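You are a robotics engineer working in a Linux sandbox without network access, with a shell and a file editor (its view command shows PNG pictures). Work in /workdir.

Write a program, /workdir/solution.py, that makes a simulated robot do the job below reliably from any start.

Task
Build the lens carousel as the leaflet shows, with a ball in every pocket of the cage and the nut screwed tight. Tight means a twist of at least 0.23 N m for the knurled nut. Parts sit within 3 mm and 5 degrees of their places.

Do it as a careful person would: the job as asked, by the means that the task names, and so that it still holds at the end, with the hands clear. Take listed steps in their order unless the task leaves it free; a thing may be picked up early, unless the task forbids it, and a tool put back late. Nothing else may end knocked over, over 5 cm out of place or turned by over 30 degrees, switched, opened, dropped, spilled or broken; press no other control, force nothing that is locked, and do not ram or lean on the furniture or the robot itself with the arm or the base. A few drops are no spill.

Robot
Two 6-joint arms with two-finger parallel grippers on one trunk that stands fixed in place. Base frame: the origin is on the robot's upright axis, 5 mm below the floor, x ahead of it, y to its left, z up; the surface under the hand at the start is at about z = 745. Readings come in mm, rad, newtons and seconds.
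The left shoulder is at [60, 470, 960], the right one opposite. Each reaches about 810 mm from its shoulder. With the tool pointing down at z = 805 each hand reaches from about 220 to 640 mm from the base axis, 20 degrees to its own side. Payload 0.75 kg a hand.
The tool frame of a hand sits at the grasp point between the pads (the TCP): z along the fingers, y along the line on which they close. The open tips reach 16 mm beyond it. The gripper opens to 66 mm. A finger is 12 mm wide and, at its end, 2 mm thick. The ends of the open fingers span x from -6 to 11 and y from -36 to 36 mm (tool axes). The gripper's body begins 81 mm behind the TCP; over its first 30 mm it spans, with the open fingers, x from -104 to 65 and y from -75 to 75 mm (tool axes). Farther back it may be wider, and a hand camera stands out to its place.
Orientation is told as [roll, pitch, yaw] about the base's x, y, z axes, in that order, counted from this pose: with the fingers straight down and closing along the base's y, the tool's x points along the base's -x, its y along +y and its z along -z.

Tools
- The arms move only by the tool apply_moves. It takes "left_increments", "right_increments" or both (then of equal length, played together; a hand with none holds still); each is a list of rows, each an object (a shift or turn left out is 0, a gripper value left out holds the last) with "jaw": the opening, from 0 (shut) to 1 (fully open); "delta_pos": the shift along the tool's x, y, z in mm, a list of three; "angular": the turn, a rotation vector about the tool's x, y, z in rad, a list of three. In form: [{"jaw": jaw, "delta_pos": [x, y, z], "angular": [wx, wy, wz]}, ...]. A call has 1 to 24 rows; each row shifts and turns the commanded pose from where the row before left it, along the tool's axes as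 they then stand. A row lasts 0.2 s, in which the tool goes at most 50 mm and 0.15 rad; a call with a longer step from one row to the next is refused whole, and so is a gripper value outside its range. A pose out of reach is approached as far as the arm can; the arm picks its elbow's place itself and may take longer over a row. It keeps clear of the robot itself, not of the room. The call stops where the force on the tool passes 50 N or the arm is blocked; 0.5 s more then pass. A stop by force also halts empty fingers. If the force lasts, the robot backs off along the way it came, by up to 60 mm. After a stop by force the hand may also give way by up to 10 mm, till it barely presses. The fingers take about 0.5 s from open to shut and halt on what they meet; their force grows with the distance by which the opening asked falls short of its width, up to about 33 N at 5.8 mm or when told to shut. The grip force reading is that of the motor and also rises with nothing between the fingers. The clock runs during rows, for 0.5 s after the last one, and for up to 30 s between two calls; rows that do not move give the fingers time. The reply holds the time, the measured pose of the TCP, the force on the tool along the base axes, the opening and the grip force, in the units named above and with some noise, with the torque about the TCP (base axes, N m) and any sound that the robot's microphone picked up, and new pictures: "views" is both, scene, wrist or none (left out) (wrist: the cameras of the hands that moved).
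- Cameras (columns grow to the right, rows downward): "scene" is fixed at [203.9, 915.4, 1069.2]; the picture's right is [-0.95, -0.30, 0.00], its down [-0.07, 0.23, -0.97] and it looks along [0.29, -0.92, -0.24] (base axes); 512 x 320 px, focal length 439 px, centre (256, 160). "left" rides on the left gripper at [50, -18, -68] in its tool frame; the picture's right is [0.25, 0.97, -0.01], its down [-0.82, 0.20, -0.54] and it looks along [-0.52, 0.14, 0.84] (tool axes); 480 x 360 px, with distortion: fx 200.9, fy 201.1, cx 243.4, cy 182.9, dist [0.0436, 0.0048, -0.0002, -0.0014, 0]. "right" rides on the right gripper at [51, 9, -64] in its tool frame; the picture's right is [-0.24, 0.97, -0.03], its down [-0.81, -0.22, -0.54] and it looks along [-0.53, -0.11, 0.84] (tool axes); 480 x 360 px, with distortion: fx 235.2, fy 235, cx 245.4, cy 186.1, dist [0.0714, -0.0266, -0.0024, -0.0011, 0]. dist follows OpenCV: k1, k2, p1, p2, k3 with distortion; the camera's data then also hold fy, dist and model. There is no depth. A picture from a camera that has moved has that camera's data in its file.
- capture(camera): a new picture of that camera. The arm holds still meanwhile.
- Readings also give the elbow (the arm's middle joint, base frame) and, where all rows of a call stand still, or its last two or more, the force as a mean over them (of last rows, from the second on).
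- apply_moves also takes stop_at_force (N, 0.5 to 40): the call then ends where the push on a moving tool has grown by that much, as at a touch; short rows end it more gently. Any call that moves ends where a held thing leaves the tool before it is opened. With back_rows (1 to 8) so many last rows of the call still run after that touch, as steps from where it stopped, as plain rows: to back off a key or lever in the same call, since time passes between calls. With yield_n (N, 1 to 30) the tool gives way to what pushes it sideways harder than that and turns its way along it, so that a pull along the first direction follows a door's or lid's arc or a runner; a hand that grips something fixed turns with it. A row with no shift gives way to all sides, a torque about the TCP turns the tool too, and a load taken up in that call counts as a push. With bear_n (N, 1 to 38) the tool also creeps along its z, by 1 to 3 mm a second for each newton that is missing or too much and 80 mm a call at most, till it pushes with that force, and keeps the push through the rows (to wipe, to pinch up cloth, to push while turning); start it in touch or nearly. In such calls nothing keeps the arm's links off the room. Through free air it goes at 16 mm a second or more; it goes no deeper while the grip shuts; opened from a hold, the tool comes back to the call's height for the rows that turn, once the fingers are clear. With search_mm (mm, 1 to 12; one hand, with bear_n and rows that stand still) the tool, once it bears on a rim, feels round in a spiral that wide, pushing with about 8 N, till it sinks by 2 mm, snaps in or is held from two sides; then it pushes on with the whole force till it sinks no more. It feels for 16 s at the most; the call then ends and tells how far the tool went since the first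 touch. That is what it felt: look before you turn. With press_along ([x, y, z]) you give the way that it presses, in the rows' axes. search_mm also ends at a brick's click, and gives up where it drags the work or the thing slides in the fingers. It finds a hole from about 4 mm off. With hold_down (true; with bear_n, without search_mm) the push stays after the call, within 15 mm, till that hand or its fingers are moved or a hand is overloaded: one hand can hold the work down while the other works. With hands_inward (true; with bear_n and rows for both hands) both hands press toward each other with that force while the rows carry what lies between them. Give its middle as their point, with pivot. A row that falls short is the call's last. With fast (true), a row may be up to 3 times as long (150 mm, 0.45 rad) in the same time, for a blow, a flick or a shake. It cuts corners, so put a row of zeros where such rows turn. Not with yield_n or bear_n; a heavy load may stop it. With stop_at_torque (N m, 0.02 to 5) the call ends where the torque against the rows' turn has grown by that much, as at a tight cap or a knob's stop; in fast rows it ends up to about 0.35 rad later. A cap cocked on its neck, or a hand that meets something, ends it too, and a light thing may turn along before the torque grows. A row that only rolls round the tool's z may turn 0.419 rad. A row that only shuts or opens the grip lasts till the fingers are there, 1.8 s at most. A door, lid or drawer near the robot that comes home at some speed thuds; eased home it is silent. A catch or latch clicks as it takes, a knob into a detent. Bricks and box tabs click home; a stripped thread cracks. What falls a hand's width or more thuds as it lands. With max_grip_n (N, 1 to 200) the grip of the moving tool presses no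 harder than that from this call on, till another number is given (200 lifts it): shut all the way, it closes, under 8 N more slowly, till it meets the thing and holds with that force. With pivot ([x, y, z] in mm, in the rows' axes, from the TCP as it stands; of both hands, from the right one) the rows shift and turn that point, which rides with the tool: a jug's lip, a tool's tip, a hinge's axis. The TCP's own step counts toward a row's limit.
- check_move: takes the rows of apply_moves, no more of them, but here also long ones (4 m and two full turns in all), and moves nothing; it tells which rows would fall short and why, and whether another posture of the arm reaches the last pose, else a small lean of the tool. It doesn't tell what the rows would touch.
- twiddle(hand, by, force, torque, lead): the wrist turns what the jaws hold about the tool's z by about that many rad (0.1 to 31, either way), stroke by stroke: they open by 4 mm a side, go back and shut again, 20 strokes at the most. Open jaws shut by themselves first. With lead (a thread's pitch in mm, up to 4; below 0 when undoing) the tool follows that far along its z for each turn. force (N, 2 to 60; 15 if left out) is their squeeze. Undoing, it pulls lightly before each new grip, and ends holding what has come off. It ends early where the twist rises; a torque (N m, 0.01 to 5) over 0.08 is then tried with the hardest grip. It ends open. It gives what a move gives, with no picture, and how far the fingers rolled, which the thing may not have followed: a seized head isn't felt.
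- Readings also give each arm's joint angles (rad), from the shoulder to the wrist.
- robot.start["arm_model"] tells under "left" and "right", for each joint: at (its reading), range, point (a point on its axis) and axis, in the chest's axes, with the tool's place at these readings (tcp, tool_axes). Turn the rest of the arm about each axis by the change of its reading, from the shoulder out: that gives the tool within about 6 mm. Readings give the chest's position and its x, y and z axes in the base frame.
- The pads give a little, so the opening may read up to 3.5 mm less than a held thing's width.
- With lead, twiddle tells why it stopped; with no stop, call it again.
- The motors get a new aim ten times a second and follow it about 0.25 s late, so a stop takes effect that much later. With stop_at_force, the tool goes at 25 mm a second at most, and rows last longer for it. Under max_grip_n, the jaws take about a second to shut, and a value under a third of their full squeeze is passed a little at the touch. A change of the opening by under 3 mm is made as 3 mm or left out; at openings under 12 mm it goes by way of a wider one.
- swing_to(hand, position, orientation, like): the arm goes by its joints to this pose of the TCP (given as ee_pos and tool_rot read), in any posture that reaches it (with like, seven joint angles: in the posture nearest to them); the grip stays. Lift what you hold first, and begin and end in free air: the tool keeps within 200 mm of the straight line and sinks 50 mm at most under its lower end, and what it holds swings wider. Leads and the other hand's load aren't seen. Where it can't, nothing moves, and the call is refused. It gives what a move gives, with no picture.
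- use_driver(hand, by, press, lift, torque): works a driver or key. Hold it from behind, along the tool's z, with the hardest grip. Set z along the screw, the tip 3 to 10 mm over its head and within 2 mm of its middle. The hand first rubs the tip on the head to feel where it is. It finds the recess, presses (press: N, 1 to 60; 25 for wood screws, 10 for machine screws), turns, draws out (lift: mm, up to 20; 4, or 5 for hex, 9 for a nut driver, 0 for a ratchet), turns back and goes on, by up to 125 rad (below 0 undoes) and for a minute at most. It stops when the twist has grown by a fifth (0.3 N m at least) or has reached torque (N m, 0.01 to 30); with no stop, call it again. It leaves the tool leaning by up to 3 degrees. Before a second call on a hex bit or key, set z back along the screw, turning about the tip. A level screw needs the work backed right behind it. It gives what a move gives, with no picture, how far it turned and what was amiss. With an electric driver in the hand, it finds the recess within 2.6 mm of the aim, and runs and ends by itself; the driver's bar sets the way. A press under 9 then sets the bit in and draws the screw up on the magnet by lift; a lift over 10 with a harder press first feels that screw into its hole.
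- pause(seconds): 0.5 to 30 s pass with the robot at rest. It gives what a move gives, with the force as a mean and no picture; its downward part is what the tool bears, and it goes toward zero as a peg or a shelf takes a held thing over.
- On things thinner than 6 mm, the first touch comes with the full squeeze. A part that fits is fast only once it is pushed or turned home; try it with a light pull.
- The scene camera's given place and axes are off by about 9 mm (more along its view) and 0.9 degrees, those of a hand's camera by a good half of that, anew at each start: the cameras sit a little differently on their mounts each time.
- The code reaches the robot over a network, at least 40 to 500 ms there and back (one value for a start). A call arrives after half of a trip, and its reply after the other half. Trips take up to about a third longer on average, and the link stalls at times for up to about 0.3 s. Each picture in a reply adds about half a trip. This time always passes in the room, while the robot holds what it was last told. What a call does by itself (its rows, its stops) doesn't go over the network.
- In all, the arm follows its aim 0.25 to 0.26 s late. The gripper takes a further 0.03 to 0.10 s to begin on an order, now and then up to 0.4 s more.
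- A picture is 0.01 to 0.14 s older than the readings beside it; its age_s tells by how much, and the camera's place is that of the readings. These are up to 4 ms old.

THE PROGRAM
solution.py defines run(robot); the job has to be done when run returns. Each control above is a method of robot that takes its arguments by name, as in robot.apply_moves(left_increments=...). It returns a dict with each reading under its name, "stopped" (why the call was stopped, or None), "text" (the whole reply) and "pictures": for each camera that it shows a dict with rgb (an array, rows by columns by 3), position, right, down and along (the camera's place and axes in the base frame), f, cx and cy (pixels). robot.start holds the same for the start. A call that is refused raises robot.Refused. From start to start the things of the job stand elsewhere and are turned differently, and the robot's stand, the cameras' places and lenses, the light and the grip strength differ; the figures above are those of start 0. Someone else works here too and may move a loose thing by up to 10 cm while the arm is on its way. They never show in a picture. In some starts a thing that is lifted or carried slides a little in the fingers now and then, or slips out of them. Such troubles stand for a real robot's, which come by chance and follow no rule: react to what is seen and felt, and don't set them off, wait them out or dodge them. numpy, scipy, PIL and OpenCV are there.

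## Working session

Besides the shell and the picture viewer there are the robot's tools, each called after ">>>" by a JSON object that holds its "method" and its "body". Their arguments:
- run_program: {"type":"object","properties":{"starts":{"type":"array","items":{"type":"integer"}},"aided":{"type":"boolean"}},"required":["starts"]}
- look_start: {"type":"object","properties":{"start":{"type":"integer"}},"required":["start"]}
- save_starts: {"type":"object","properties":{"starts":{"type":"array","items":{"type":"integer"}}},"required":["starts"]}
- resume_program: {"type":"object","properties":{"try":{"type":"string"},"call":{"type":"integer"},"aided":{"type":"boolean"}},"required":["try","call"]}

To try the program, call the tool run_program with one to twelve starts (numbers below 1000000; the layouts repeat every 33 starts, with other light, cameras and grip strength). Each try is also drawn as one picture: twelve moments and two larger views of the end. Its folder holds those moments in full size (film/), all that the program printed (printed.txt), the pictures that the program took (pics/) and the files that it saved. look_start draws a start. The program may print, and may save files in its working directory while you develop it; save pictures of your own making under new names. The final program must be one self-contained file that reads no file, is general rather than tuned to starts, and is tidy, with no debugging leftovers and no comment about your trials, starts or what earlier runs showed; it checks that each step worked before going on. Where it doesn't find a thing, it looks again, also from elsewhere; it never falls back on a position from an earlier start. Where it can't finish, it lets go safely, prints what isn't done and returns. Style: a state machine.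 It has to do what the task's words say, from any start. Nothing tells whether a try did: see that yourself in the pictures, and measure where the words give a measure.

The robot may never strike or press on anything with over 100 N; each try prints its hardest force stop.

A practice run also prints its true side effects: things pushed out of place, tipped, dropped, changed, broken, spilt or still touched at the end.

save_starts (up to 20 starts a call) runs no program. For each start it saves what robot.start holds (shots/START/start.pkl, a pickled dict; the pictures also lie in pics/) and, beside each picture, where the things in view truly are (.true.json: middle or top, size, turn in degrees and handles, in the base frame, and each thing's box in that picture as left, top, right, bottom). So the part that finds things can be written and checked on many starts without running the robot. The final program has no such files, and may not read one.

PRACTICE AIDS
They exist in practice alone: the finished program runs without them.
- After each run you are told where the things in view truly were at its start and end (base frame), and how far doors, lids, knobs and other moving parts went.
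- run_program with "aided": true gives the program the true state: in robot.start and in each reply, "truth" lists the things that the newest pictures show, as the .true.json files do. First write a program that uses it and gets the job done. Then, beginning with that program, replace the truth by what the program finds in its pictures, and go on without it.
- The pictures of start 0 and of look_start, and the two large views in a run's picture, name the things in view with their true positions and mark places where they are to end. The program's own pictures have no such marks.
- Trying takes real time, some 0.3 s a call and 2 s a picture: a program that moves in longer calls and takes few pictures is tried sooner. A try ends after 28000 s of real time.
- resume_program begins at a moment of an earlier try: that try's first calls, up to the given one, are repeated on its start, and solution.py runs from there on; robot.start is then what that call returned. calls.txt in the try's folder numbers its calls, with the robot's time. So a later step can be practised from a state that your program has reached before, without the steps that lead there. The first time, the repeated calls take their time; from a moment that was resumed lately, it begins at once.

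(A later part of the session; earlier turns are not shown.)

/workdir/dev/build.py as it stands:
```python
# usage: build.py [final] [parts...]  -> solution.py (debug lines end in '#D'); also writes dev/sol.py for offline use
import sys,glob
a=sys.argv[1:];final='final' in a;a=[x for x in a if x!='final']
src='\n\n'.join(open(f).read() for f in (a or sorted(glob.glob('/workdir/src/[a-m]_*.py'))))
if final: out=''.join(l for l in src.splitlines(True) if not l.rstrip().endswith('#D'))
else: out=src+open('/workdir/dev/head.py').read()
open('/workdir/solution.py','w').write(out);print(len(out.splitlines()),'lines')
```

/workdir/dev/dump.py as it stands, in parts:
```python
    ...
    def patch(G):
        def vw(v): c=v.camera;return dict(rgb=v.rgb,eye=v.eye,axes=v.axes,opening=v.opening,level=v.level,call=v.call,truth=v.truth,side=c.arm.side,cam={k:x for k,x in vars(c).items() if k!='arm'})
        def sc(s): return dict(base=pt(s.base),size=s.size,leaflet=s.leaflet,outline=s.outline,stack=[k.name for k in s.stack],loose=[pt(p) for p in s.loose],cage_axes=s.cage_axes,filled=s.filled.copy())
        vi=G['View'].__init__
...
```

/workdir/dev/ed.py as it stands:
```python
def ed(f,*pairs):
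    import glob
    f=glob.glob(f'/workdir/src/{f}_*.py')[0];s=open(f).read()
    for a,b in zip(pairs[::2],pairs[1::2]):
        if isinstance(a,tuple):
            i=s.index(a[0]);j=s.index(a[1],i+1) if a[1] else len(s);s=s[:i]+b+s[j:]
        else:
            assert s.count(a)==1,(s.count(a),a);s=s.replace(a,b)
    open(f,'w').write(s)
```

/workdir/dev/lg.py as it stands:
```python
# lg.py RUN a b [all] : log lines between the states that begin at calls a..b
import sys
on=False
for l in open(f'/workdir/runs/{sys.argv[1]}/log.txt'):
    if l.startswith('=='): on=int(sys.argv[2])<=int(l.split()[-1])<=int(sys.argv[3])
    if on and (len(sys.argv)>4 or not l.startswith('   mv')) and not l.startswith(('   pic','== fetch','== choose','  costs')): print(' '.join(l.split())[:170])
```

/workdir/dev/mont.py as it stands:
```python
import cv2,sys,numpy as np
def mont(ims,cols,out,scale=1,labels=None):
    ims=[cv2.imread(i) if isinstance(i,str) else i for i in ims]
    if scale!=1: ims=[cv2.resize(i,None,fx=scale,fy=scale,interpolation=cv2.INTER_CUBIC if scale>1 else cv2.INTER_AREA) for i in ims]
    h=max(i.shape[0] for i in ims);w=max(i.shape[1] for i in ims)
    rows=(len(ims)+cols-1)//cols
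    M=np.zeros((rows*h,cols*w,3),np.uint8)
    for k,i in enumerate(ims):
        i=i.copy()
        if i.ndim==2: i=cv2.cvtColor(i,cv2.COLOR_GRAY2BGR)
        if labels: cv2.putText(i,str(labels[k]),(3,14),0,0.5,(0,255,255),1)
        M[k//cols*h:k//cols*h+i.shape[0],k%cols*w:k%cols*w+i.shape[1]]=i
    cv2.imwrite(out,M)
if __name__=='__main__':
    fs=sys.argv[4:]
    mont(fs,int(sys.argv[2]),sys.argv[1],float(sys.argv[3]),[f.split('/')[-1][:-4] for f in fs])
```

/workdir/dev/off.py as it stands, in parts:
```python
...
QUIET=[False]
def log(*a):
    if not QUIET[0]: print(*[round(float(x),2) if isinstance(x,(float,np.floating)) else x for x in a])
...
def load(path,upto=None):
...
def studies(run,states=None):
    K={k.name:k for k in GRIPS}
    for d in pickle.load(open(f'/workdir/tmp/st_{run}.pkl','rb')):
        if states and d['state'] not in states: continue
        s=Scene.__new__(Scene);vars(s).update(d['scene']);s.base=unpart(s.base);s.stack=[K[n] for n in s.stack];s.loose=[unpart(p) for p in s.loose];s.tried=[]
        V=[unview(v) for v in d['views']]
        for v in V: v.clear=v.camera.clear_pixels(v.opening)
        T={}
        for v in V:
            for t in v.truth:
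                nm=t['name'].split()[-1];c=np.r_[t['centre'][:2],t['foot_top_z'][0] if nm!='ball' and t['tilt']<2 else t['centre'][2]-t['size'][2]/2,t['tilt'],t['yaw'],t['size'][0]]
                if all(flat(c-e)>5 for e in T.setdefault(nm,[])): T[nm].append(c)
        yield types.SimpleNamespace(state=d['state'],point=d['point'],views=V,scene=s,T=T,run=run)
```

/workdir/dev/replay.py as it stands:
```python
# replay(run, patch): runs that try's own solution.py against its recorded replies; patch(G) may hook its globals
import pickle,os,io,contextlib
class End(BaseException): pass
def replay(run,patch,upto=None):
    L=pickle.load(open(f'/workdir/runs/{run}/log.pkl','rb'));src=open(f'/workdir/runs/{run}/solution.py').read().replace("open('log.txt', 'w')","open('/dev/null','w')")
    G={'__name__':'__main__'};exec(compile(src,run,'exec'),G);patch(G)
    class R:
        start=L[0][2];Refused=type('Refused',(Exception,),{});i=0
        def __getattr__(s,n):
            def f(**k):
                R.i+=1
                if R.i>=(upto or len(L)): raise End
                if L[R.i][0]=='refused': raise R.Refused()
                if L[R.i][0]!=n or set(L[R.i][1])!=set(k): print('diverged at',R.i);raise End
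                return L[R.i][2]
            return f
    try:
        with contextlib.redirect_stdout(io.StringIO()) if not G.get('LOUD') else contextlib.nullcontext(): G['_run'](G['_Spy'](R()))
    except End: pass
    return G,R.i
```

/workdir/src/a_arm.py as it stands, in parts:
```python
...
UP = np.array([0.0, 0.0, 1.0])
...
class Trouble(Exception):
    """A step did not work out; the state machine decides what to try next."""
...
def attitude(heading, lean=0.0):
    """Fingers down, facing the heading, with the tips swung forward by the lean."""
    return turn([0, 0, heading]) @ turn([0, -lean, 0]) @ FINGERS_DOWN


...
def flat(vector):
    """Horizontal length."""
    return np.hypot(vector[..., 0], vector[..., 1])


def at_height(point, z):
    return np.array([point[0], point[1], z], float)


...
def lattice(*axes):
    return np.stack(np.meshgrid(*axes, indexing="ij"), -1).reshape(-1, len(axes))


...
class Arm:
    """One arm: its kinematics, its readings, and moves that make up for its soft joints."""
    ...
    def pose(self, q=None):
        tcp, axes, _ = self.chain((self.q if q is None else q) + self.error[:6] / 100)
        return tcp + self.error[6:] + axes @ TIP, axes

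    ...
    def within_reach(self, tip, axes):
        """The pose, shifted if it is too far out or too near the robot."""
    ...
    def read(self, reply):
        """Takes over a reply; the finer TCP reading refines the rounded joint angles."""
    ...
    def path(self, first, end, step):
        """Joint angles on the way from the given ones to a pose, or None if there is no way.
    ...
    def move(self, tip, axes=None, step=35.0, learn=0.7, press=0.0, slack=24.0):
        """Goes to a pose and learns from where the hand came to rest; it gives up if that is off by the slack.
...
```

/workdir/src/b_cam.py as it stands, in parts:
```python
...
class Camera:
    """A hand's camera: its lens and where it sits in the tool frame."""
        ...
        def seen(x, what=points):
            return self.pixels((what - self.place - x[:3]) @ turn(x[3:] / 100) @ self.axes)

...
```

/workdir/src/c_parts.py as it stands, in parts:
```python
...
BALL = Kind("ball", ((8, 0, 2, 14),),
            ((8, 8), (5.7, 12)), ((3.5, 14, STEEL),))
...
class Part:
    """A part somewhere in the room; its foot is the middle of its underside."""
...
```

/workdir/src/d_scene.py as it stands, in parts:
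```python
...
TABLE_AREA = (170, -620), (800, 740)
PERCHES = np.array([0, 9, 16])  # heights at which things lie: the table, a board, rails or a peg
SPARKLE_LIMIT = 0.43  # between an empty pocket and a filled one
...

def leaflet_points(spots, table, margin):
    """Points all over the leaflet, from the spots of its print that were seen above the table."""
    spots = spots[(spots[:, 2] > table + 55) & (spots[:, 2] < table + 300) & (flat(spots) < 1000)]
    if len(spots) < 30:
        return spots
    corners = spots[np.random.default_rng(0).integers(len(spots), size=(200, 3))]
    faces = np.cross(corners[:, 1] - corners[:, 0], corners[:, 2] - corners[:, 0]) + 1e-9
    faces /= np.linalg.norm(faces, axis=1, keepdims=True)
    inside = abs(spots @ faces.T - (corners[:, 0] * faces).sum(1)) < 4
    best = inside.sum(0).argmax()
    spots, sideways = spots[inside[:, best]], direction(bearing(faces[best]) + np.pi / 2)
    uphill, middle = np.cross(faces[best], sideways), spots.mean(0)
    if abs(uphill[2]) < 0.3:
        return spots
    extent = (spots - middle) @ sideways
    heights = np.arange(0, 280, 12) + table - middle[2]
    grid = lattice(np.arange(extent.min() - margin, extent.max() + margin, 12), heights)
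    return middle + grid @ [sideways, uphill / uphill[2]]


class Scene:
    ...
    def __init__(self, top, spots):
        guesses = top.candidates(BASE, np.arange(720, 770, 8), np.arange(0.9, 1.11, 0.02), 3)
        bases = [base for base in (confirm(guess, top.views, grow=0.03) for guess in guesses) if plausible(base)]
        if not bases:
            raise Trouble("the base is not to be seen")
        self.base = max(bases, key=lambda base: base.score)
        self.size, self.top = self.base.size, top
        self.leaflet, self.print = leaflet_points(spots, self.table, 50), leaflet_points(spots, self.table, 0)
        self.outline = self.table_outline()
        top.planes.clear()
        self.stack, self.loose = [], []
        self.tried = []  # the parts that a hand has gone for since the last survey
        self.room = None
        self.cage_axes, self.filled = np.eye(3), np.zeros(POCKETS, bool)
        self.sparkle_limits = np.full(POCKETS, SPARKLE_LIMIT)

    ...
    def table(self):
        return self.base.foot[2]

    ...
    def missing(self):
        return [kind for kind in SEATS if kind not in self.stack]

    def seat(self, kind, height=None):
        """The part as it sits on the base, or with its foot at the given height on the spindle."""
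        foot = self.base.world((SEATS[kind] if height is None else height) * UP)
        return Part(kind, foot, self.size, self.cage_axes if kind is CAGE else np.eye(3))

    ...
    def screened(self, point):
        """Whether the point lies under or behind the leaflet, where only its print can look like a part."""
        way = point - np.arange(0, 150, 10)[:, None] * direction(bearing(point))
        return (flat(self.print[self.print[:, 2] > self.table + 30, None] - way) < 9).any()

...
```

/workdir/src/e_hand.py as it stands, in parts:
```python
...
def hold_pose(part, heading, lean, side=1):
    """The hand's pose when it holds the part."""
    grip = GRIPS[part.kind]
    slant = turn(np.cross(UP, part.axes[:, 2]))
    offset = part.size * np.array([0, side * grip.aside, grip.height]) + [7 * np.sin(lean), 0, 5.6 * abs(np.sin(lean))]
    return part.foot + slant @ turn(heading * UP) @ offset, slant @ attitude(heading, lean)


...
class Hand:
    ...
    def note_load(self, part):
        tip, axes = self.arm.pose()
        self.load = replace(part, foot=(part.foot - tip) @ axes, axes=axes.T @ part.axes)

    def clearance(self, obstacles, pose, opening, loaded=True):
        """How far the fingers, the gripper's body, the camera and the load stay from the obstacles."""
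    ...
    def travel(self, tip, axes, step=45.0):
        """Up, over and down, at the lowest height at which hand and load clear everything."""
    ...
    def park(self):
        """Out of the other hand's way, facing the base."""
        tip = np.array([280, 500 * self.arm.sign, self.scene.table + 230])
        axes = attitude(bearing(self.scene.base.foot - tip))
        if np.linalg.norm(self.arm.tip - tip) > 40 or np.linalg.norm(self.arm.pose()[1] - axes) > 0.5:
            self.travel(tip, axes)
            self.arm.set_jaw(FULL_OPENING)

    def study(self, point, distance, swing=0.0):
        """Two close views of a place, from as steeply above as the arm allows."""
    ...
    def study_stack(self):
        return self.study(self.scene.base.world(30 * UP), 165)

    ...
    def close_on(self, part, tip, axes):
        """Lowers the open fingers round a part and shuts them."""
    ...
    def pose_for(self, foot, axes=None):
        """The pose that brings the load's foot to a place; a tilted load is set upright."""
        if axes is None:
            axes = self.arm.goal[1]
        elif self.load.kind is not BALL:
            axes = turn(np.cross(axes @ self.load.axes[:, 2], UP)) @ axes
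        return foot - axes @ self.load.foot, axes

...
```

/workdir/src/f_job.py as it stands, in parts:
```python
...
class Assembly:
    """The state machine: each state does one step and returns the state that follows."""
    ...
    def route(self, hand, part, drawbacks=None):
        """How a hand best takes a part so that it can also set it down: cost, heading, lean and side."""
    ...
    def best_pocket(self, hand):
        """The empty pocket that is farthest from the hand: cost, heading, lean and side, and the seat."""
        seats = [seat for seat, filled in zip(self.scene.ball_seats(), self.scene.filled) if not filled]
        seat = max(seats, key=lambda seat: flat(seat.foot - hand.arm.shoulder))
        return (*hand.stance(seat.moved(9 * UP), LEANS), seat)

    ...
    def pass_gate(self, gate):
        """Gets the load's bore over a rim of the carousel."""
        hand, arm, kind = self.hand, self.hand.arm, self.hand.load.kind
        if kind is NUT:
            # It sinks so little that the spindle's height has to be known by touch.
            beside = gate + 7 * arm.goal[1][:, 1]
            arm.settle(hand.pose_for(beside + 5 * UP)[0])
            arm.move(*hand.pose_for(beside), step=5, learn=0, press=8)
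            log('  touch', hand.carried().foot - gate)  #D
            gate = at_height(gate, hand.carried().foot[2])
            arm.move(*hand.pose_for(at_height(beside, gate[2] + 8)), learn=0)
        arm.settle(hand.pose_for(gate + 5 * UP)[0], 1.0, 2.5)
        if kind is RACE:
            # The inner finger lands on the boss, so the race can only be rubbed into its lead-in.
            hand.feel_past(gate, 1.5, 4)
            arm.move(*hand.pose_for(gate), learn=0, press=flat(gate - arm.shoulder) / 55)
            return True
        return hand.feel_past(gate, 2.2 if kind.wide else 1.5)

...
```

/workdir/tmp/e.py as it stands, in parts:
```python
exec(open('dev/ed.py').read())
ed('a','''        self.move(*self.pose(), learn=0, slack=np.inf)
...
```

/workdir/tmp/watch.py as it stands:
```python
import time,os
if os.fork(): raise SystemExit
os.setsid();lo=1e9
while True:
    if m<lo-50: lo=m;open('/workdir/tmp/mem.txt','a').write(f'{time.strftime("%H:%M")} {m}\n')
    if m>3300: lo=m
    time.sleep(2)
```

View /workdir/tmp/m.png

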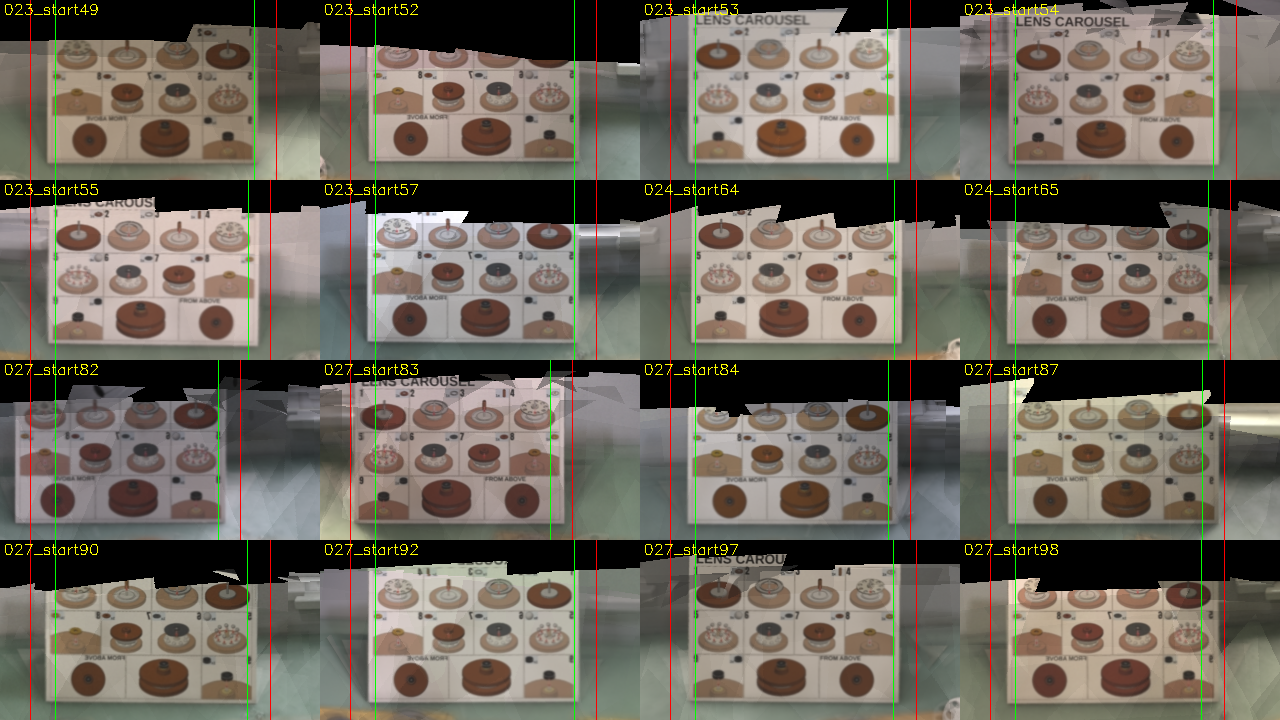

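```bash
cd /workdir && python - <<'E'
exec(open('dev/ed.py').read())
ed('d','''def leaflet_points(spots, table, margin):
    """Points all over the leaflet, from the spots of its print that were seen above the table."""''','''def leaflet_points(spots, table, width=0.0):
    """Points wherever a leaflet of this width may be, from the spots of its print that were seen above the table."""''',
'''    heights = np.arange(0, 280, 12) + table - middle[2]
    grid = lattice(np.arange(extent.min() - margin, extent.max() + margin, 12), heights)
''','''    margin, heights = max(width - np.ptp(extent), 0), np.arange(0, 280, 12) + table - middle[2]
    grid = lattice(np.linspace(extent.min() - margin, extent.max() + margin, 42), heights)
''',
'''self.leaflet, self.print = leaflet_points(spots, self.table, 50), leaflet_points(spots, self.table, 0)''',
'''self.leaflet, self.printed = leaflet_points(spots, self.table, LEAFLET_WIDTH), leaflet_points(spots, self.table)''',
'self.print[self.print[:, 2]','self.printed[self.printed[:, 2]',
'PERCHES = np','LEAFLET_WIDTH = 415.0\nPERCHES = np')
E
sed -i 's/s.tried=\[\]/s.tried=[];s.printed=d["scene"].get("printed",s.leaflet)/' dev/off.py; sed -i 's/leaflet=s.leaflet,/leaflet=s.leaflet,printed=getattr(s,"printed",s.leaflet),/' dev/dump.py; cat tmp/near.py | head -40
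```

```text
exec(open('dev/off.py').read());QUIET[0]=True
L=pickle.load(open('runs/024_start65/log.pkl','rb'))[:1];rb=types.SimpleNamespace(start=L[0][2])
worst=[0]
def mv(s,tip,axes=None,step=35,**k):
    axes=s.goal[1] if axes is None else axes;p=s.path(s.q,(np.array(tip,float),axes),step)
    if p is None: raise Trouble('cannot')
    worst[0]=max(worst[0],*(s.crowding(q) for q in p));s.q=p[-1];s.goal=(tip,axes)
Arm.move=mv;Arm.set_jaw=lambda s,o:setattr(s,'opening',o or 30);Camera.look=lambda s:None
sc=[s for s in studies('024_start65',['take']) if s.scene.missing[0] is NUT][0].scene
J=Assembly(rb);J.scene=sc
for h in J.hands: h.scene=sc
for kind,slant in((NUT,[0,0,0]),(NUT,[.1,-.27,0]),(BUSH,[0,0,0])):
  for y in (-450,-346,-250,-140):
    o=[]
    for x in (210,223,240,270):
        p=Part(kind,np.array([x,y,sc.table+3]),sc.size,turn(slant));sc.loose=[p];t=time.time()
        R=[J.route(h,p) for h in J.hands];k=int(R[1][0]<R[0][0]);h=J.hands[k];c,*plan=R[k];r='';worst[0]=-99
        if c<np.inf:
          try:
            h.load=None;h.park();h.study_stack();h.study(p.foot,125);tip,ax=hold_pose(p,*plan);h.close_on(p,tip,ax);h.note_load(p);sc.loose=[]
            h.arm.move(*h.arm.within_reach(tip+30*UP,ax));hd=h.stance(sc.seat(kind),[plan[1]],[1],110-SEATS[kind],stack=False)[1]
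            h.travel(*h.pose_for(sc.seat(kind,SPINDLE_TOP+20).foot,attitude(hd,plan[1])))
          except Trouble as e: r=str(e)
        o.append(f"{'RL'[k]} c{c:.2f} h{plan[0]:.1f} l{plan[1]:.2f} w{worst[0]:.0f} {time.time()-t:.1f}s {r}")
    print(kind.name,slant[1],y,' | '.join(o))
```

```bash
cd /workdir && cat > tmp/leaf.py <<'E'
exec(open('dev/off.py').read());QUIET[0]=True
L=pickle.load(open('runs/024_start65/log.pkl','rb'))[:1];rb=types.SimpleNamespace(start=L[0][2])
worst=[99,''];stage=['']
sc=[s for s in studies('027_start84',['take']) if s.scene.missing[0] is BALL][0].scene
Lf=sc.leaflet;low=Lf[Lf[:,2]<sc.table+5];hi=Lf[Lf[:,2]>sc.table+270];a,b=low[0],low[-1];u=(b-a)/np.linalg.norm(b-a);v=(hi[0]-a)/276
def sheet(x0,x1,n=42,dz=12): return a+lattice(np.linspace(x0,x1,n),np.arange(0,280,dz))@[u,v]
true=sheet(36,456,140,4);sc.leaflet=sheet(21,465);sc.printed=sheet(50,436)
J=Assembly(rb);J.scene=sc
for h in J.hands: h.scene=sc
def mv(s,tip,axes=None,step=35,**k):
    axes=s.goal[1] if axes is None else axes;p=s.path(s.q,(np.array(tip,float),axes),min(step,15))
    if p is None: raise Trouble('cannot')
    c=min(H.clearance(true,s.pose(q),s.opening,False) for q in p)
    if c<worst[0]: worst[:]=c,stage[0]
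    s.q=p[-1];s.goal=(tip,axes)
Arm.move=mv;Arm.set_jaw=lambda s,o:setattr(s,'opening',o or 15);Camera.look=lambda s:None
n=np.cross(u,UP);n*=-np.sign(n[0])
for x,f in ((475,-18),(470,0),(480,-50),(480,-90),(440,6),(440,20),(350,6),(250,6),(250,25),(150,6),(60,6),(20,-10)):
    p=Part(BALL,at_height(a+x*u+f*n,sc.table),sc.size);sc.loose=[q for q in sc.loose if q.kind is not BALL]+[p]
    R=[J.route(h,p) for h in J.hands];k=int(R[1][0]<R[0][0]);H=h=J.hands[k];c,*plan=R[k];r='';worst[0]=99
    if c<np.inf:
      try:
        h.load=None;stage[0]='park';h.park();h.study_stack();stage[0]='search';h.study(p.foot,175);stage[0]='study';h.study(p.foot+8*UP,120);tip,ax=hold_pose(p,*plan);stage[0]='close';h.close_on(p,tip,ax);h.note_load(p);sc.loose.remove(p)
        stage[0]='lift';h.arm.move(*h.arm.within_reach(tip+30*UP,ax));_,hd,ln,_,seat=J.best_pocket(h)
        stage[0]='travel';h.travel(*h.pose_for(seat.foot+32*UP,attitude(hd,ln)))
      except Trouble as e: r=stage[0]+' '+str(e)
    print(x,f,p.foot[:2],f"scr{int(sc.screened(p.foot))} {'RL'[k]} c{c:.2f} h{plan[0]:.1f} l{plan[1]:.2f} w{worst[0]:.0f} {worst[1]} {r}")
E
OMP_NUM_THREADS=1 python tmp/leaf.py
```

```text
475 -18 [590.7 332. ] scr0 L c0.39 h-1.5 l0.56 w10 close 
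470 0 [574.2 323.1] scr0 L c0.17 h-0.3 l0.40 w5 close 
480 -50 [620.8 343.9] scr0 L c0.56 h-1.4 l0.72 w6 close 
480 -90 [659.8 352.8] scr0 L c0.29 h1.8 l-0.32 w-11 travel 
440 6 [575.  292.5] scr0 L c0.17 h0.3 l0.40 w4 close 
440 20 [561.3 289.4] scr0 L c0.04 h-0.9 l0.16 w2 close 
350 6 [594.9 204.8] scr0 L c0.18 h0.1 l0.40 w3 close 
250 6 [617.  107.2] scr0 L c0.27 h0.0 l0.48 w2 close 
250 25 [598.4 103. ] scr0 L c0.11 h-0.6 l0.32 w11 close 
150 6 [639.1   9.7] scr0 R cinf h0.7 l0.00 w99 close 
60 6 [659.  -78.1] scr0 R c0.86 h0.4 l0.72 w3 close 
20 -10 [ 683.4 -113.5] scr0 R c1.45 h0.5 l0.72 w-1 close 
```

```bash
cd /workdir && cat > tmp/t3.py <<'E'
exec(open('/workdir/dev/off.py').read())
import os
for f in sorted(glob.glob('/workdir/tmp/st_02[1-7]*.pkl')):
    run=os.path.basename(f)[3:-4]
    D=pickle.load(open(f,'rb'));seen=[];tb=D[0]['scene']['base'][1][2]
    for d in D:
        for v in d['views']:
            for t in v['truth']:
                c=np.array(t['centre'])
                if t['name'].endswith('l ball') and c[2]<tb+12 and all(flat(c-s[:3])>15 for s in seen): seen.append(np.r_[c,v['call']])
    print(run,int(run[9:])%33,[(int(s[0]),int(s[1]),int(s[3])) for s in seen][:8])
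E
OMP_NUM_THREADS=1 python tmp/t3.py
```

```text
021_start34 1 []
021_start35 2 [(601, 266, 3)]
021_start36 3 [(624, 217, 3)]
021_start37 4 []
021_start41 8 [(424, 173, 249), (476, 162, 279), (442, 134, 304), (373, 104, 332), (519, 140, 373), (499, 123, 455), (492, 137, 740), (412, 120, 928)]
021_start45 12 []
022_start33 0 [(507, 152, 3)]
022_start36 3 [(624, 217, 3)]
022_start41 8 []
022_start44 11 [(587, 337, 3), (578, 408, 3)]
022_start46 13 []
022_start47 14 []
022_start48 15 []
022_start49 16 [(347, 391, 3), (358, 338, 3), (363, 278, 3), (355, 185, 3), (552, 194, 3), (587, 226, 3), (342, 133, 3), (346, 112, 202)]
022_start50 17 [(404, 154, 3)]
022_start51 18 [(590, 329, 3), (499, 122, 3)]
023_start49 16 [(347, 391, 3), (358, 338, 3), (363, 278, 3), (347, 244, 3), (355, 185, 3), (395, 165, 3), (552, 194, 3), (587, 226, 3)]
023_start52 19 [(439, 237, 3)]
023_start53 20 []
023_start54 21 [(417, 141, 3)]
023_start55 22 []
023_start57 24 [(595, 201, 3), (427, 153, 3)]
024_start64 31 []
024_start65 32 []
027_start82 16 [(347, 391, 3), (358, 338, 3), (363, 278, 3), (355, 185, 3), (552, 194, 3), (587, 226, 3), (342, 133, 3)]
027_start83 17 [(403, 155, 3)]
027_start84 18 [(590, 329, 3), (499, 124, 3), (693, 301, 826)]
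027_start87 21 [(416, 141, 3)]
027_start90 24 [(595, 201, 3), (425, 159, 3)]
027_start92 26 []
027_start97 31 [(551, 295, 3)]
027_start98 32 [(429, 172, 3), (546, 214, 3)]
```

```bash
cd /workdir && python dev/lg.py 027_start65 615 690 a | cut -c1-200 | head -60; grep -h note_roll runs/027_*/log.txt | tr '\n' ' '
```

```text
== take right nut 805.0 617
mv r [ 244.7 -329.7 785.2] e [2.3 4.1 5.3] trim [1.7 0.8 5.6] F [2.2, 0.8, -1.9] 66.0
mv r [ 245. -377.8 785.2] e [-0. 0.4 3. ] trim [ 0.1 -2. 1.9] F [2.6, 1.1, -1.0] 66.0
close nut [ 226.1 -345.9 734.1] d [ 3.4 2.2 -0.3] 15.08 0.54 lead 0.6 [(223, -346, 741, 15, 75)]
plan 1.19 [ 24.1 -64. 100. ]
mv r [ 220.5 -347.6 774.7] e [-1. -1.4 -0.3] trim [ 0.1 -2.3 -0.1] F [-1.8, -1.1, 0.3] 41.0
mv r [ 220.5 -347.6 767.8] e [-0.5 -0.1 -1.4] trim [ 0.8 -1.4 0.1] F [0.7, -0.4, 1.6] 41.0
mv r [ 220.5 -347.6 755.8] e [-0.6 -0.9 0.9] trim [ 1.2 -1.3 1.1] F [-1.7, 0.7, 1.2] 41.0
mv r [ 220.5 -347.6 739.8] e [1.8 0.2 1.9] trim [ 1.4 -1. 0.8] F [-1.1, -1.0, 1.8] 41.0
mv r [ 220.5 -347.6 738. ] e [ 0.6 -0.3 2.1] trim [ 0.6 -1. 0.8] F [0.8, 0.7, 1.0] 41.0
grip nut -0.5 e [ 0.4 -0.5 0.2]
mv r [ 220.5 -347.6 769.8] e [0. 0.4 2.8] trim [ 0.4 -0.9 0.8] F [1.6, 1.4, -1.9] 28.7
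load nut [ 0.4 -0.1 0.1] at [-6.9 -0.1 3.5] tilt 14.38 score 0.56 [ 225.2 -346. 767. ] [(223, -346, 774, 14, 75)]
== thread_on right nut 821.5 630
mv r [ 220.3 -347.4 780.6] e [ 0.7 -0.2 0.4] trim [ 0.4 -1.2 -1.2] F [0.8, 0.1, -1.5] 28.7
mv r [433.1 66.7 834.7] e [-3.3 -1.3 -8.1] trim [-0.1 -1.1 -1.4] F [-5.9, -6.4, -0.2] 28.7
load nut [ 0.1 0.3 -0.2] at [-6.8 0.2 3.3] tilt 0.6 score 0.78 [431.3 62.5 820.8] [(430, 64, 828, 4, -11)]
stack [436.1 65. 732.6] moved [ 0.3 -0. -0.1] 0.71 [(435, 65, 732, 0, -107)]
mv r [434.9 68.4 826.9] e [-0.4 -0.3 -1.9] trim [ 2.2 -0.1 4.2] F [-4.3, -5.5, 1.3] 28.7
!! TROUBLE the right hand cannot get there
== recover right nut 828.5 634
mv r [430.9 64.6 841.2] e [ 0.8 -0.5 -4.9] trim [2.5 0.1 5.5] F [7.3, 5.9, -1.8] 28.7
mv r [ 222.5 -346.9 841.2] e [1.4 1.1 7.4] trim [2. 0.4 8.9] F [3.1, 1.7, -1.1] 28.7
mv r [ 222.5 -346.9 770.8] e [0.3 1.3 1.1] trim [ 1. -0.3 3.7] F [-2.0, -1.3, 1.8] 28.7
mv r [ 222.5 -346.9 750.8] e [0.4 0.5 2.3] trim [ 0.8 -1.2 2.9] F [-1.5, -0.5, 1.8] 28.7
mv r [ 222.5 -346.9 750.8] e [2.3 0.3 0.4] trim [ 0.6 -1.4 2.1] F [-1.4, -0.9, 1.5] 28.7
mv r [ 222.5 -346.9 750.8] e [ 0.3 -0.5 0.3] trim [-0.2 -1.5 2. ] F [0.1, 0.2, 1.6] 28.7
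mv r [ 222.5 -346.9 740.8] e [-1. -2. 0.1] trim [-0.3 -1.3 1.9] F [-3.3, -4.3, 7.9] 28.6 press 2
mv r [ 221.8 -348.8 832.6] e [ 0.6 -1.2 3.2] trim [-0.3 -1.3 1.9] F [-0.1, -0.5, -2.7] 37.4
== inspect right nut 844.0 643
mv r [426.4 1.2 842. ] e [-2.5 -1. -7.1] trim [-0.7 -0.5 -0.4] F [-4.6, -5.2, -0.2] 66.0
mv r [379.3 34.4 842. ] e [-1.8 1.8 -5.1] trim [1.1 0.2 4.6] F [3.0, 3.8, -2.0] 66.0
stack [435.9 64.9 732.8] moved [-0.1 -0. 0.2] 0.69 [(435, 65, 732, 0, -107)]
seat? nut [ -1.6 -1.4 -11.5] 0.0 0.12 0.0 [(225, -348, 741, 14, 82)]
== take right nut 850.9 648
mv r [ 252.3 -343.8 785. ] e [ 3.4 1. 10.2] trim [ 2.3 -1. 8.1] F [2.0, 0.9, -1.3] 66.0
mv r [ 252.5 -369. 785. ] e [-1.8 -0.5 2.7] trim [-0. -1.7 2.5] F [0.3, 0.0, 0.8] 66.0
close nut [ 224.6 -345.5 734.7] d [-0.4 2.5 0.5] 17.37 0.67 lead 0.78 [(225, -348, 741, 14, 82)]
plan 1.19 [ 64.7 -48. 100. ]
mv r [ 222. -349.2 774.8] e [ 0.9 0.6 -0.7] trim [ 1.2 -1.4 0.6] F [-1.2, -0.9, 0.8] 41.0
mv r [ 222. -349.2 768.1] e [-1.3 -1.7 -0.2] trim [ 0.6 -1.9 1.1] F [1.6, 0.3, 1.8] 41.0
mv r [ 222. -349.2 756.1] e [ 2.4 -0.5 0.6] trim [ 1.5 -0.7 1.2] F [-0.1, -0.3, 1.8] 41.0
mv r [ 222. -349.2 756.1] e [ 0.6 -0.3 -0.9] trim [ 0.6 -0.5 1. ] F [-1.5, -0.5, 0.8] 41.0
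mv r [ 222. -349.2 740.1] e [-0.6 1.6 -0.1] trim [ 0.4 -0.4 1.3] F [-0.7, -0.2, 1.0] 41.0
grip nut -0.3 e [-0.6 1.7 -0.1]
mv r [ 222. -349.2 770.1] e [-1.2 -0.4 2. ] trim [ 0.7 -1. 1.3] F [0.4, 0.3, -2.9] 29.1
load nut [-0.1 0.4 -0.3] at [-5.1 0.4 3.4] tilt 17.02 score 0.61 [ 223. -346.1 768. ] [(223, -348, 774, 14, 81)]
== thread_on right nut 867.8 661
mv r [ 220.8 -349.7 779.3] e [ 1.5 -0.2 2.6] trim [ 1.6 -0.7 -0. ] F [-0.1, -0.2, -2.4] 29.1
mv r [435.1 67.8 833.3] e [-2.5 -2.2 -6.9] trim [ 0.5 -0.6 -1.9] F [-5.0, -4.4, -0.6] 28.9
load nut [-0.2 -0.2 -0. ] at [-5.3 0.3 3.4] tilt 2.64 score 0.79 [434.1 63.4 821.7] [(432, 64, 828, 9, -38)]
stack [436.2 64.8 732.7] moved [ 0.2 -0.2 -0.1] 0.8 [(435, 65, 732, 0, -107)]
mv r [435.3 67.7 825.9] e [ 0.5 -0.6 -7.3] trim [2.2 0.9 2.9] F [6.8, 7.2, -0.6] 28.9
mv r [442.3 68.6 820.1] e [0.5 0.8 4.1] trim [1.9 1.4 8.1] F [-5.1, -5.2, -0.6] 28.9
mv r [442.3 68.6 820.1] e [ 0.6 -0.6 -2.2] trim [1.7 1.1 6.7] F [1.7, 1.2, 0.8] 28.9
mv r [442.3 68.6 820.1] e [ 1.1 -1.6 -1.7] trim [1.5 1.3 7.4] F [0.1, 0.6, -1.7] 28.9
mv r [442.3 68.6 820.1] e [ 0.3 -1. -1.6] trim [1.1 1.9 8. ] F [2.0, 2.4, -2.0] 28.9
mv r [442.3 68.6 815.1] e [ 0.1 -0.8 -0. ] trim [1. 2.2 8.6] F [0.7, 0.4, 8.3] 28.9 press 8
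touch [7.1 0.1 0.2]
mv r [442.3 68.6 823.1] e [-0.1 -0. 1.6] trim [1. 2.2 8.6] F [2.0, 2.9, -1.5] 28.9
  note_roll -3.3   note_roll -1.7   note_roll -0.76   note_roll -3.66   note_roll -3.45   note_roll -4.31   note_roll -4.66   note_roll -3.22   note_roll -1.38 
```

```bash
cd /workdir && python dev/lg.py 027_start65 385 505 | grep -v "^==" | cut -c1-220 | head -24; python dev/lg.py 027_start98 355 420 | grep -v "^==" | cut -c1-220 | head -24; python - <<'E'
import pickle
L=pickle.load(open('/workdir/runs/027_start87/log.pkl','rb'));last={}
for i,(n,k,o) in enumerate(L):
    for t in o.get('truth') or []:
        if 'board' in t['name'] or 'tray' in t['name'] or 'rack' in t['name']:
            v=(*[round(x/4) for x in t['centre']],round(t['yaw']/3))
            if last.get(t['name'])!=v: print(i,t['name'],t['centre'],t['yaw']);last[t['name']]=v
print({t['name'] for n,k,o in L for t in o.get('truth') or []})
E
```

```text
stack [435.9 64.2 732.4] moved [-0.4 0. 0.2] 0.78 [(435, 66, 732, 0, -107)]
pockets 62* 92* 16 14 95* 79* 59 63* 66*
close ball [433.7 234.3 738.5] d [ 2. -1.4 -1. ] 0.0 0.63 lead 0.22 [(432, 236, 748, 5, 67)]
plan 0.04 [ 23.7 0. 100. ]
grip ball -1.8 e [ 0.8 -0.4 -0.7]
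load ball [0.1 0.3 0.3] at [0.7 0.3 3.5] tilt 0.17 score 0.5 [432.3 233.2 767.2] [(431, 234, 776, 8, 67)]
load ball [ 0.2 -0.2 -0.2] at [0.9 0.1 3.3] tilt 0.63 score 0.45 [424.3 105.1 784. ] [(405, 37, 759, 4, -53)]
stack [435.7 64.4 732.4] moved [-0.2 0.1 -0. ] 0.89 [(435, 66, 732, 0, -107)]
stack [435.9 64.2 732.4] moved [ 0.1 -0.2 -0. ] 0.78 [(435, 66, 732, 0, -107)]
pockets 67* 91* 93* 12 100* 97* 64* 76* 54*
search [357.5 335.7 741.4] [] [(425, 107, 759, 9, 0), (393, 63, 759, 8, -62), (546, 214, 732, 0, -31)]
search [247.5 335.7 741.4] [([321.0, 419.0, 735.0], 0.38)] [(425, 107, 759, 9, 0), (393, 63, 759, 8, -62), (546, 214, 732, 0, -31)]
close ball [326.1 420.7 732.3] d [ 4.6 1.6 -3.2] 0.0 0.03 lead 0.38 [(546, 214, 732, 0, -31)]
search [467.5 335.7 741.4] [] [(425, 107, 759, 9, 0), (393, 63, 759, 8, -62), (546, 214, 732, 0, -31)]
search [357.5 195.7 741.4] [] [(425, 107, 759, 9, 0), (393, 63, 759, 8, -62), (546, 214, 732, 0, -31)]
search [357.5 475.7 741.4] [] [(425, 107, 759, 9, 0), (393, 63, 759, 8, -62), (546, 214, 732, 0, -31)]
search [247.5 195.7 741.4] [] [(425, 107, 759, 9, 0), (393, 63, 759, 8, -62), (546, 214, 732, 0, -31)]
search [247.5 475.7 741.4] [([341.0, 462.0, 734.0], 0.2)] [(425, 107, 759, 9, 0), (393, 63, 759, 8, -62), (546, 214, 732, 0, -31)]
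close ball [340.1 462. 733.3] d [-1.3 0.2 -0.5] 0.0 0.07 lead 0.2 [(546, 214, 732, 0, -31)]
search [467.5 195.7 741.4] [([387.0, 199.0, 739.0], 0.17)] [(425, 107, 759, 9, 0), (393, 63, 759, 8, -62), (546, 214, 732, 0, -31)]
close ball [382.2 191.8 737.1] d [-4.8 -6.9 -1.8] 0.0 0.0 lead 0.17 [(425, 107, 759, 9, 0)]
search [467.5 475.7 741.4] [] [(425, 107, 759, 9, 0), (393, 63, 759, 8, -62), (546, 214, 732, 0, -31)]
search [577.5 335.7 741.4] [] [(425, 107, 759, 9, 0), (393, 63, 759, 8, -62), (546, 214, 732, 0, -31)]
search [577.5 195.7 741.4] [([547.0, 214.0, 730.0], 0.4)] [(425, 107, 759, 9, 0), (393, 63, 759, 8, -62), (546, 214, 732, 0, -31)]
load ball [ 0. -0.4 -0.2] at [ 1.2 -0.6 4.2] tilt 1.14 score 0.38 [391.9 71.6 778.6] [(421, 65, 759, 14, 17)]
stack [405.1 26.7 730.3] moved [ 0.5 -0.2 0. ] 0.76 [(405, 28, 732, 0, -106)]
stack [404.7 26.9 730.5] moved [-0.4 0.3 0.2] 0.73 [(405, 28, 732, 0, -106)]
pockets 69* 132* 125* 146* 18 147* 120* 79* 66*
search [356.9 336.5 739.5] [] [(442, 45, 759, 18, 31), (363, 24, 759, 25, -51), (546, 214, 732, 0, -31)]
search [246.9 336.5 739.5] [([322.0, 421.0, 736.0], 0.2)] [(442, 45, 759, 18, 31), (363, 24, 759, 25, -51), (546, 214, 732, 0, -31)]
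close ball [324.4 422.7 731.1] d [ 1.9 1.4 -5.2] 0.0 0.0 lead 0.2 [(546, 214, 732, 0, -31)]
search [466.9 336.5 739.5] [] [(442, 45, 759, 18, 31), (363, 24, 759, 25, -51), (546, 214, 732, 0, -31)]
search [356.9 196.5 739.5] [] [(442, 45, 759, 18, 31), (363, 24, 759, 25, -51), (546, 214, 732, 0, -31)]
search [356.9 476.5 739.5] [] [(442, 45, 759, 18, 31), (363, 24, 759, 25, -51), (546, 214, 732, 0, -31)]
search [246.9 196.5 739.5] [] [(442, 45, 759, 18, 31), (363, 24, 759, 25, -51), (546, 214, 732, 0, -31)]
search [246.9 476.5 739.5] [] [(442, 45, 759, 18, 31), (363, 24, 759, 25, -51), (546, 214, 732, 0, -31)]
search [466.9 196.5 739.5] [([547.0, 214.0, 731.0], 0.24)] [(442, 45, 759, 18, 31), (363, 24, 759, 25, -51), (546, 214, 732, 0, -31)]
close ball [547.3 212.7 729. ] d [ 0.5 -0.9 -1.7] 0.0 0.36 lead 0.24 [(546, 214, 732, 0, -31)]
plan 0.15 [ 71.4 16. 100. ]
grip ball -1.93 e [ 0.5 0.3 -0.1]
load ball [-1.5 -0.2 0.1] at [ 1. -0.2 4.5] tilt 0.62 score 0.27 [547.6 215. 756.9] [(421, 65, 759, 14, 17)]
{'acacia platter', 'grooved race', 'steel ball', 'brass washer', 'thrust disc', 'spindle base', 'ball cage', 'bronze bush'}
```

```bash
cd /workdir && python - <<'E'
exec(open('dev/ed.py').read())
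ed('f','''            beside = gate + 7 * arm.goal[1][:, 1]
''','''            beside = min(gate + np.outer([7, -7], arm.goal[1][:, 1]), key=lambda point: flat(point - arm.shoulder))
''')
import cv2,glob,numpy as np
fs=sorted(glob.glob('runs/027_start87/film/*.png'));print(fs)
cv2.imwrite('tmp/m.png',np.hstack([cv2.resize(cv2.imread(f),(560,350)) for f in (fs[0],fs[-1])]))
E
```

```text
['runs/027_start87/film/00_0s.png', 'runs/027_start87/film/01_37s.png', 'runs/027_start87/film/02_99s.png', 'runs/027_start87/film/03_140s.png', 'runs/027_start87/film/04_199s.png', 'runs/027_start87/film/05_279s.png', 'runs/027_start87/film/06_428s.png', 'runs/027_start87/film/07_591s.png', 'runs/027_start87/film/08_770s.png', 'runs/027_start87/film/09_901s.png', 'runs/027_start87/film/10_1056s.png', 'runs/027_start87/film/11_1172s.png']
```

View /workdir/tmp/m.png

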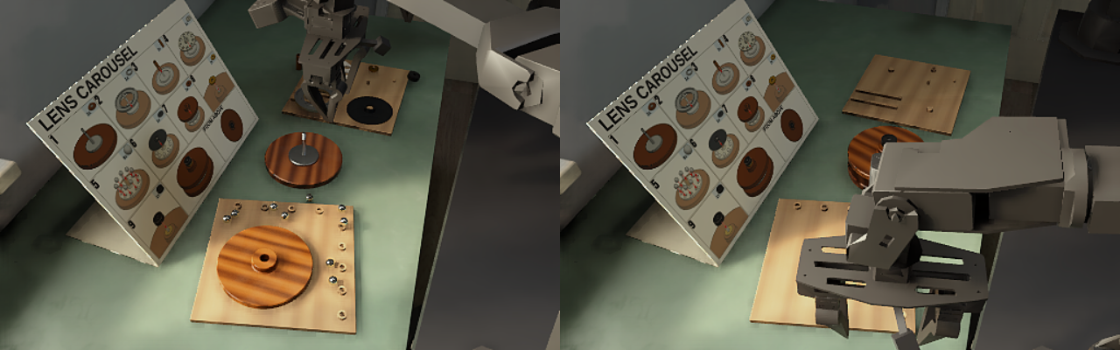

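```bash
cd /workdir && python dev/build.py final && python dev/lint.py; python dev/build.py; pgrep -af "watch.py|dump.py"
```

```text
1826 lines
undefined set()
1877 lines
```

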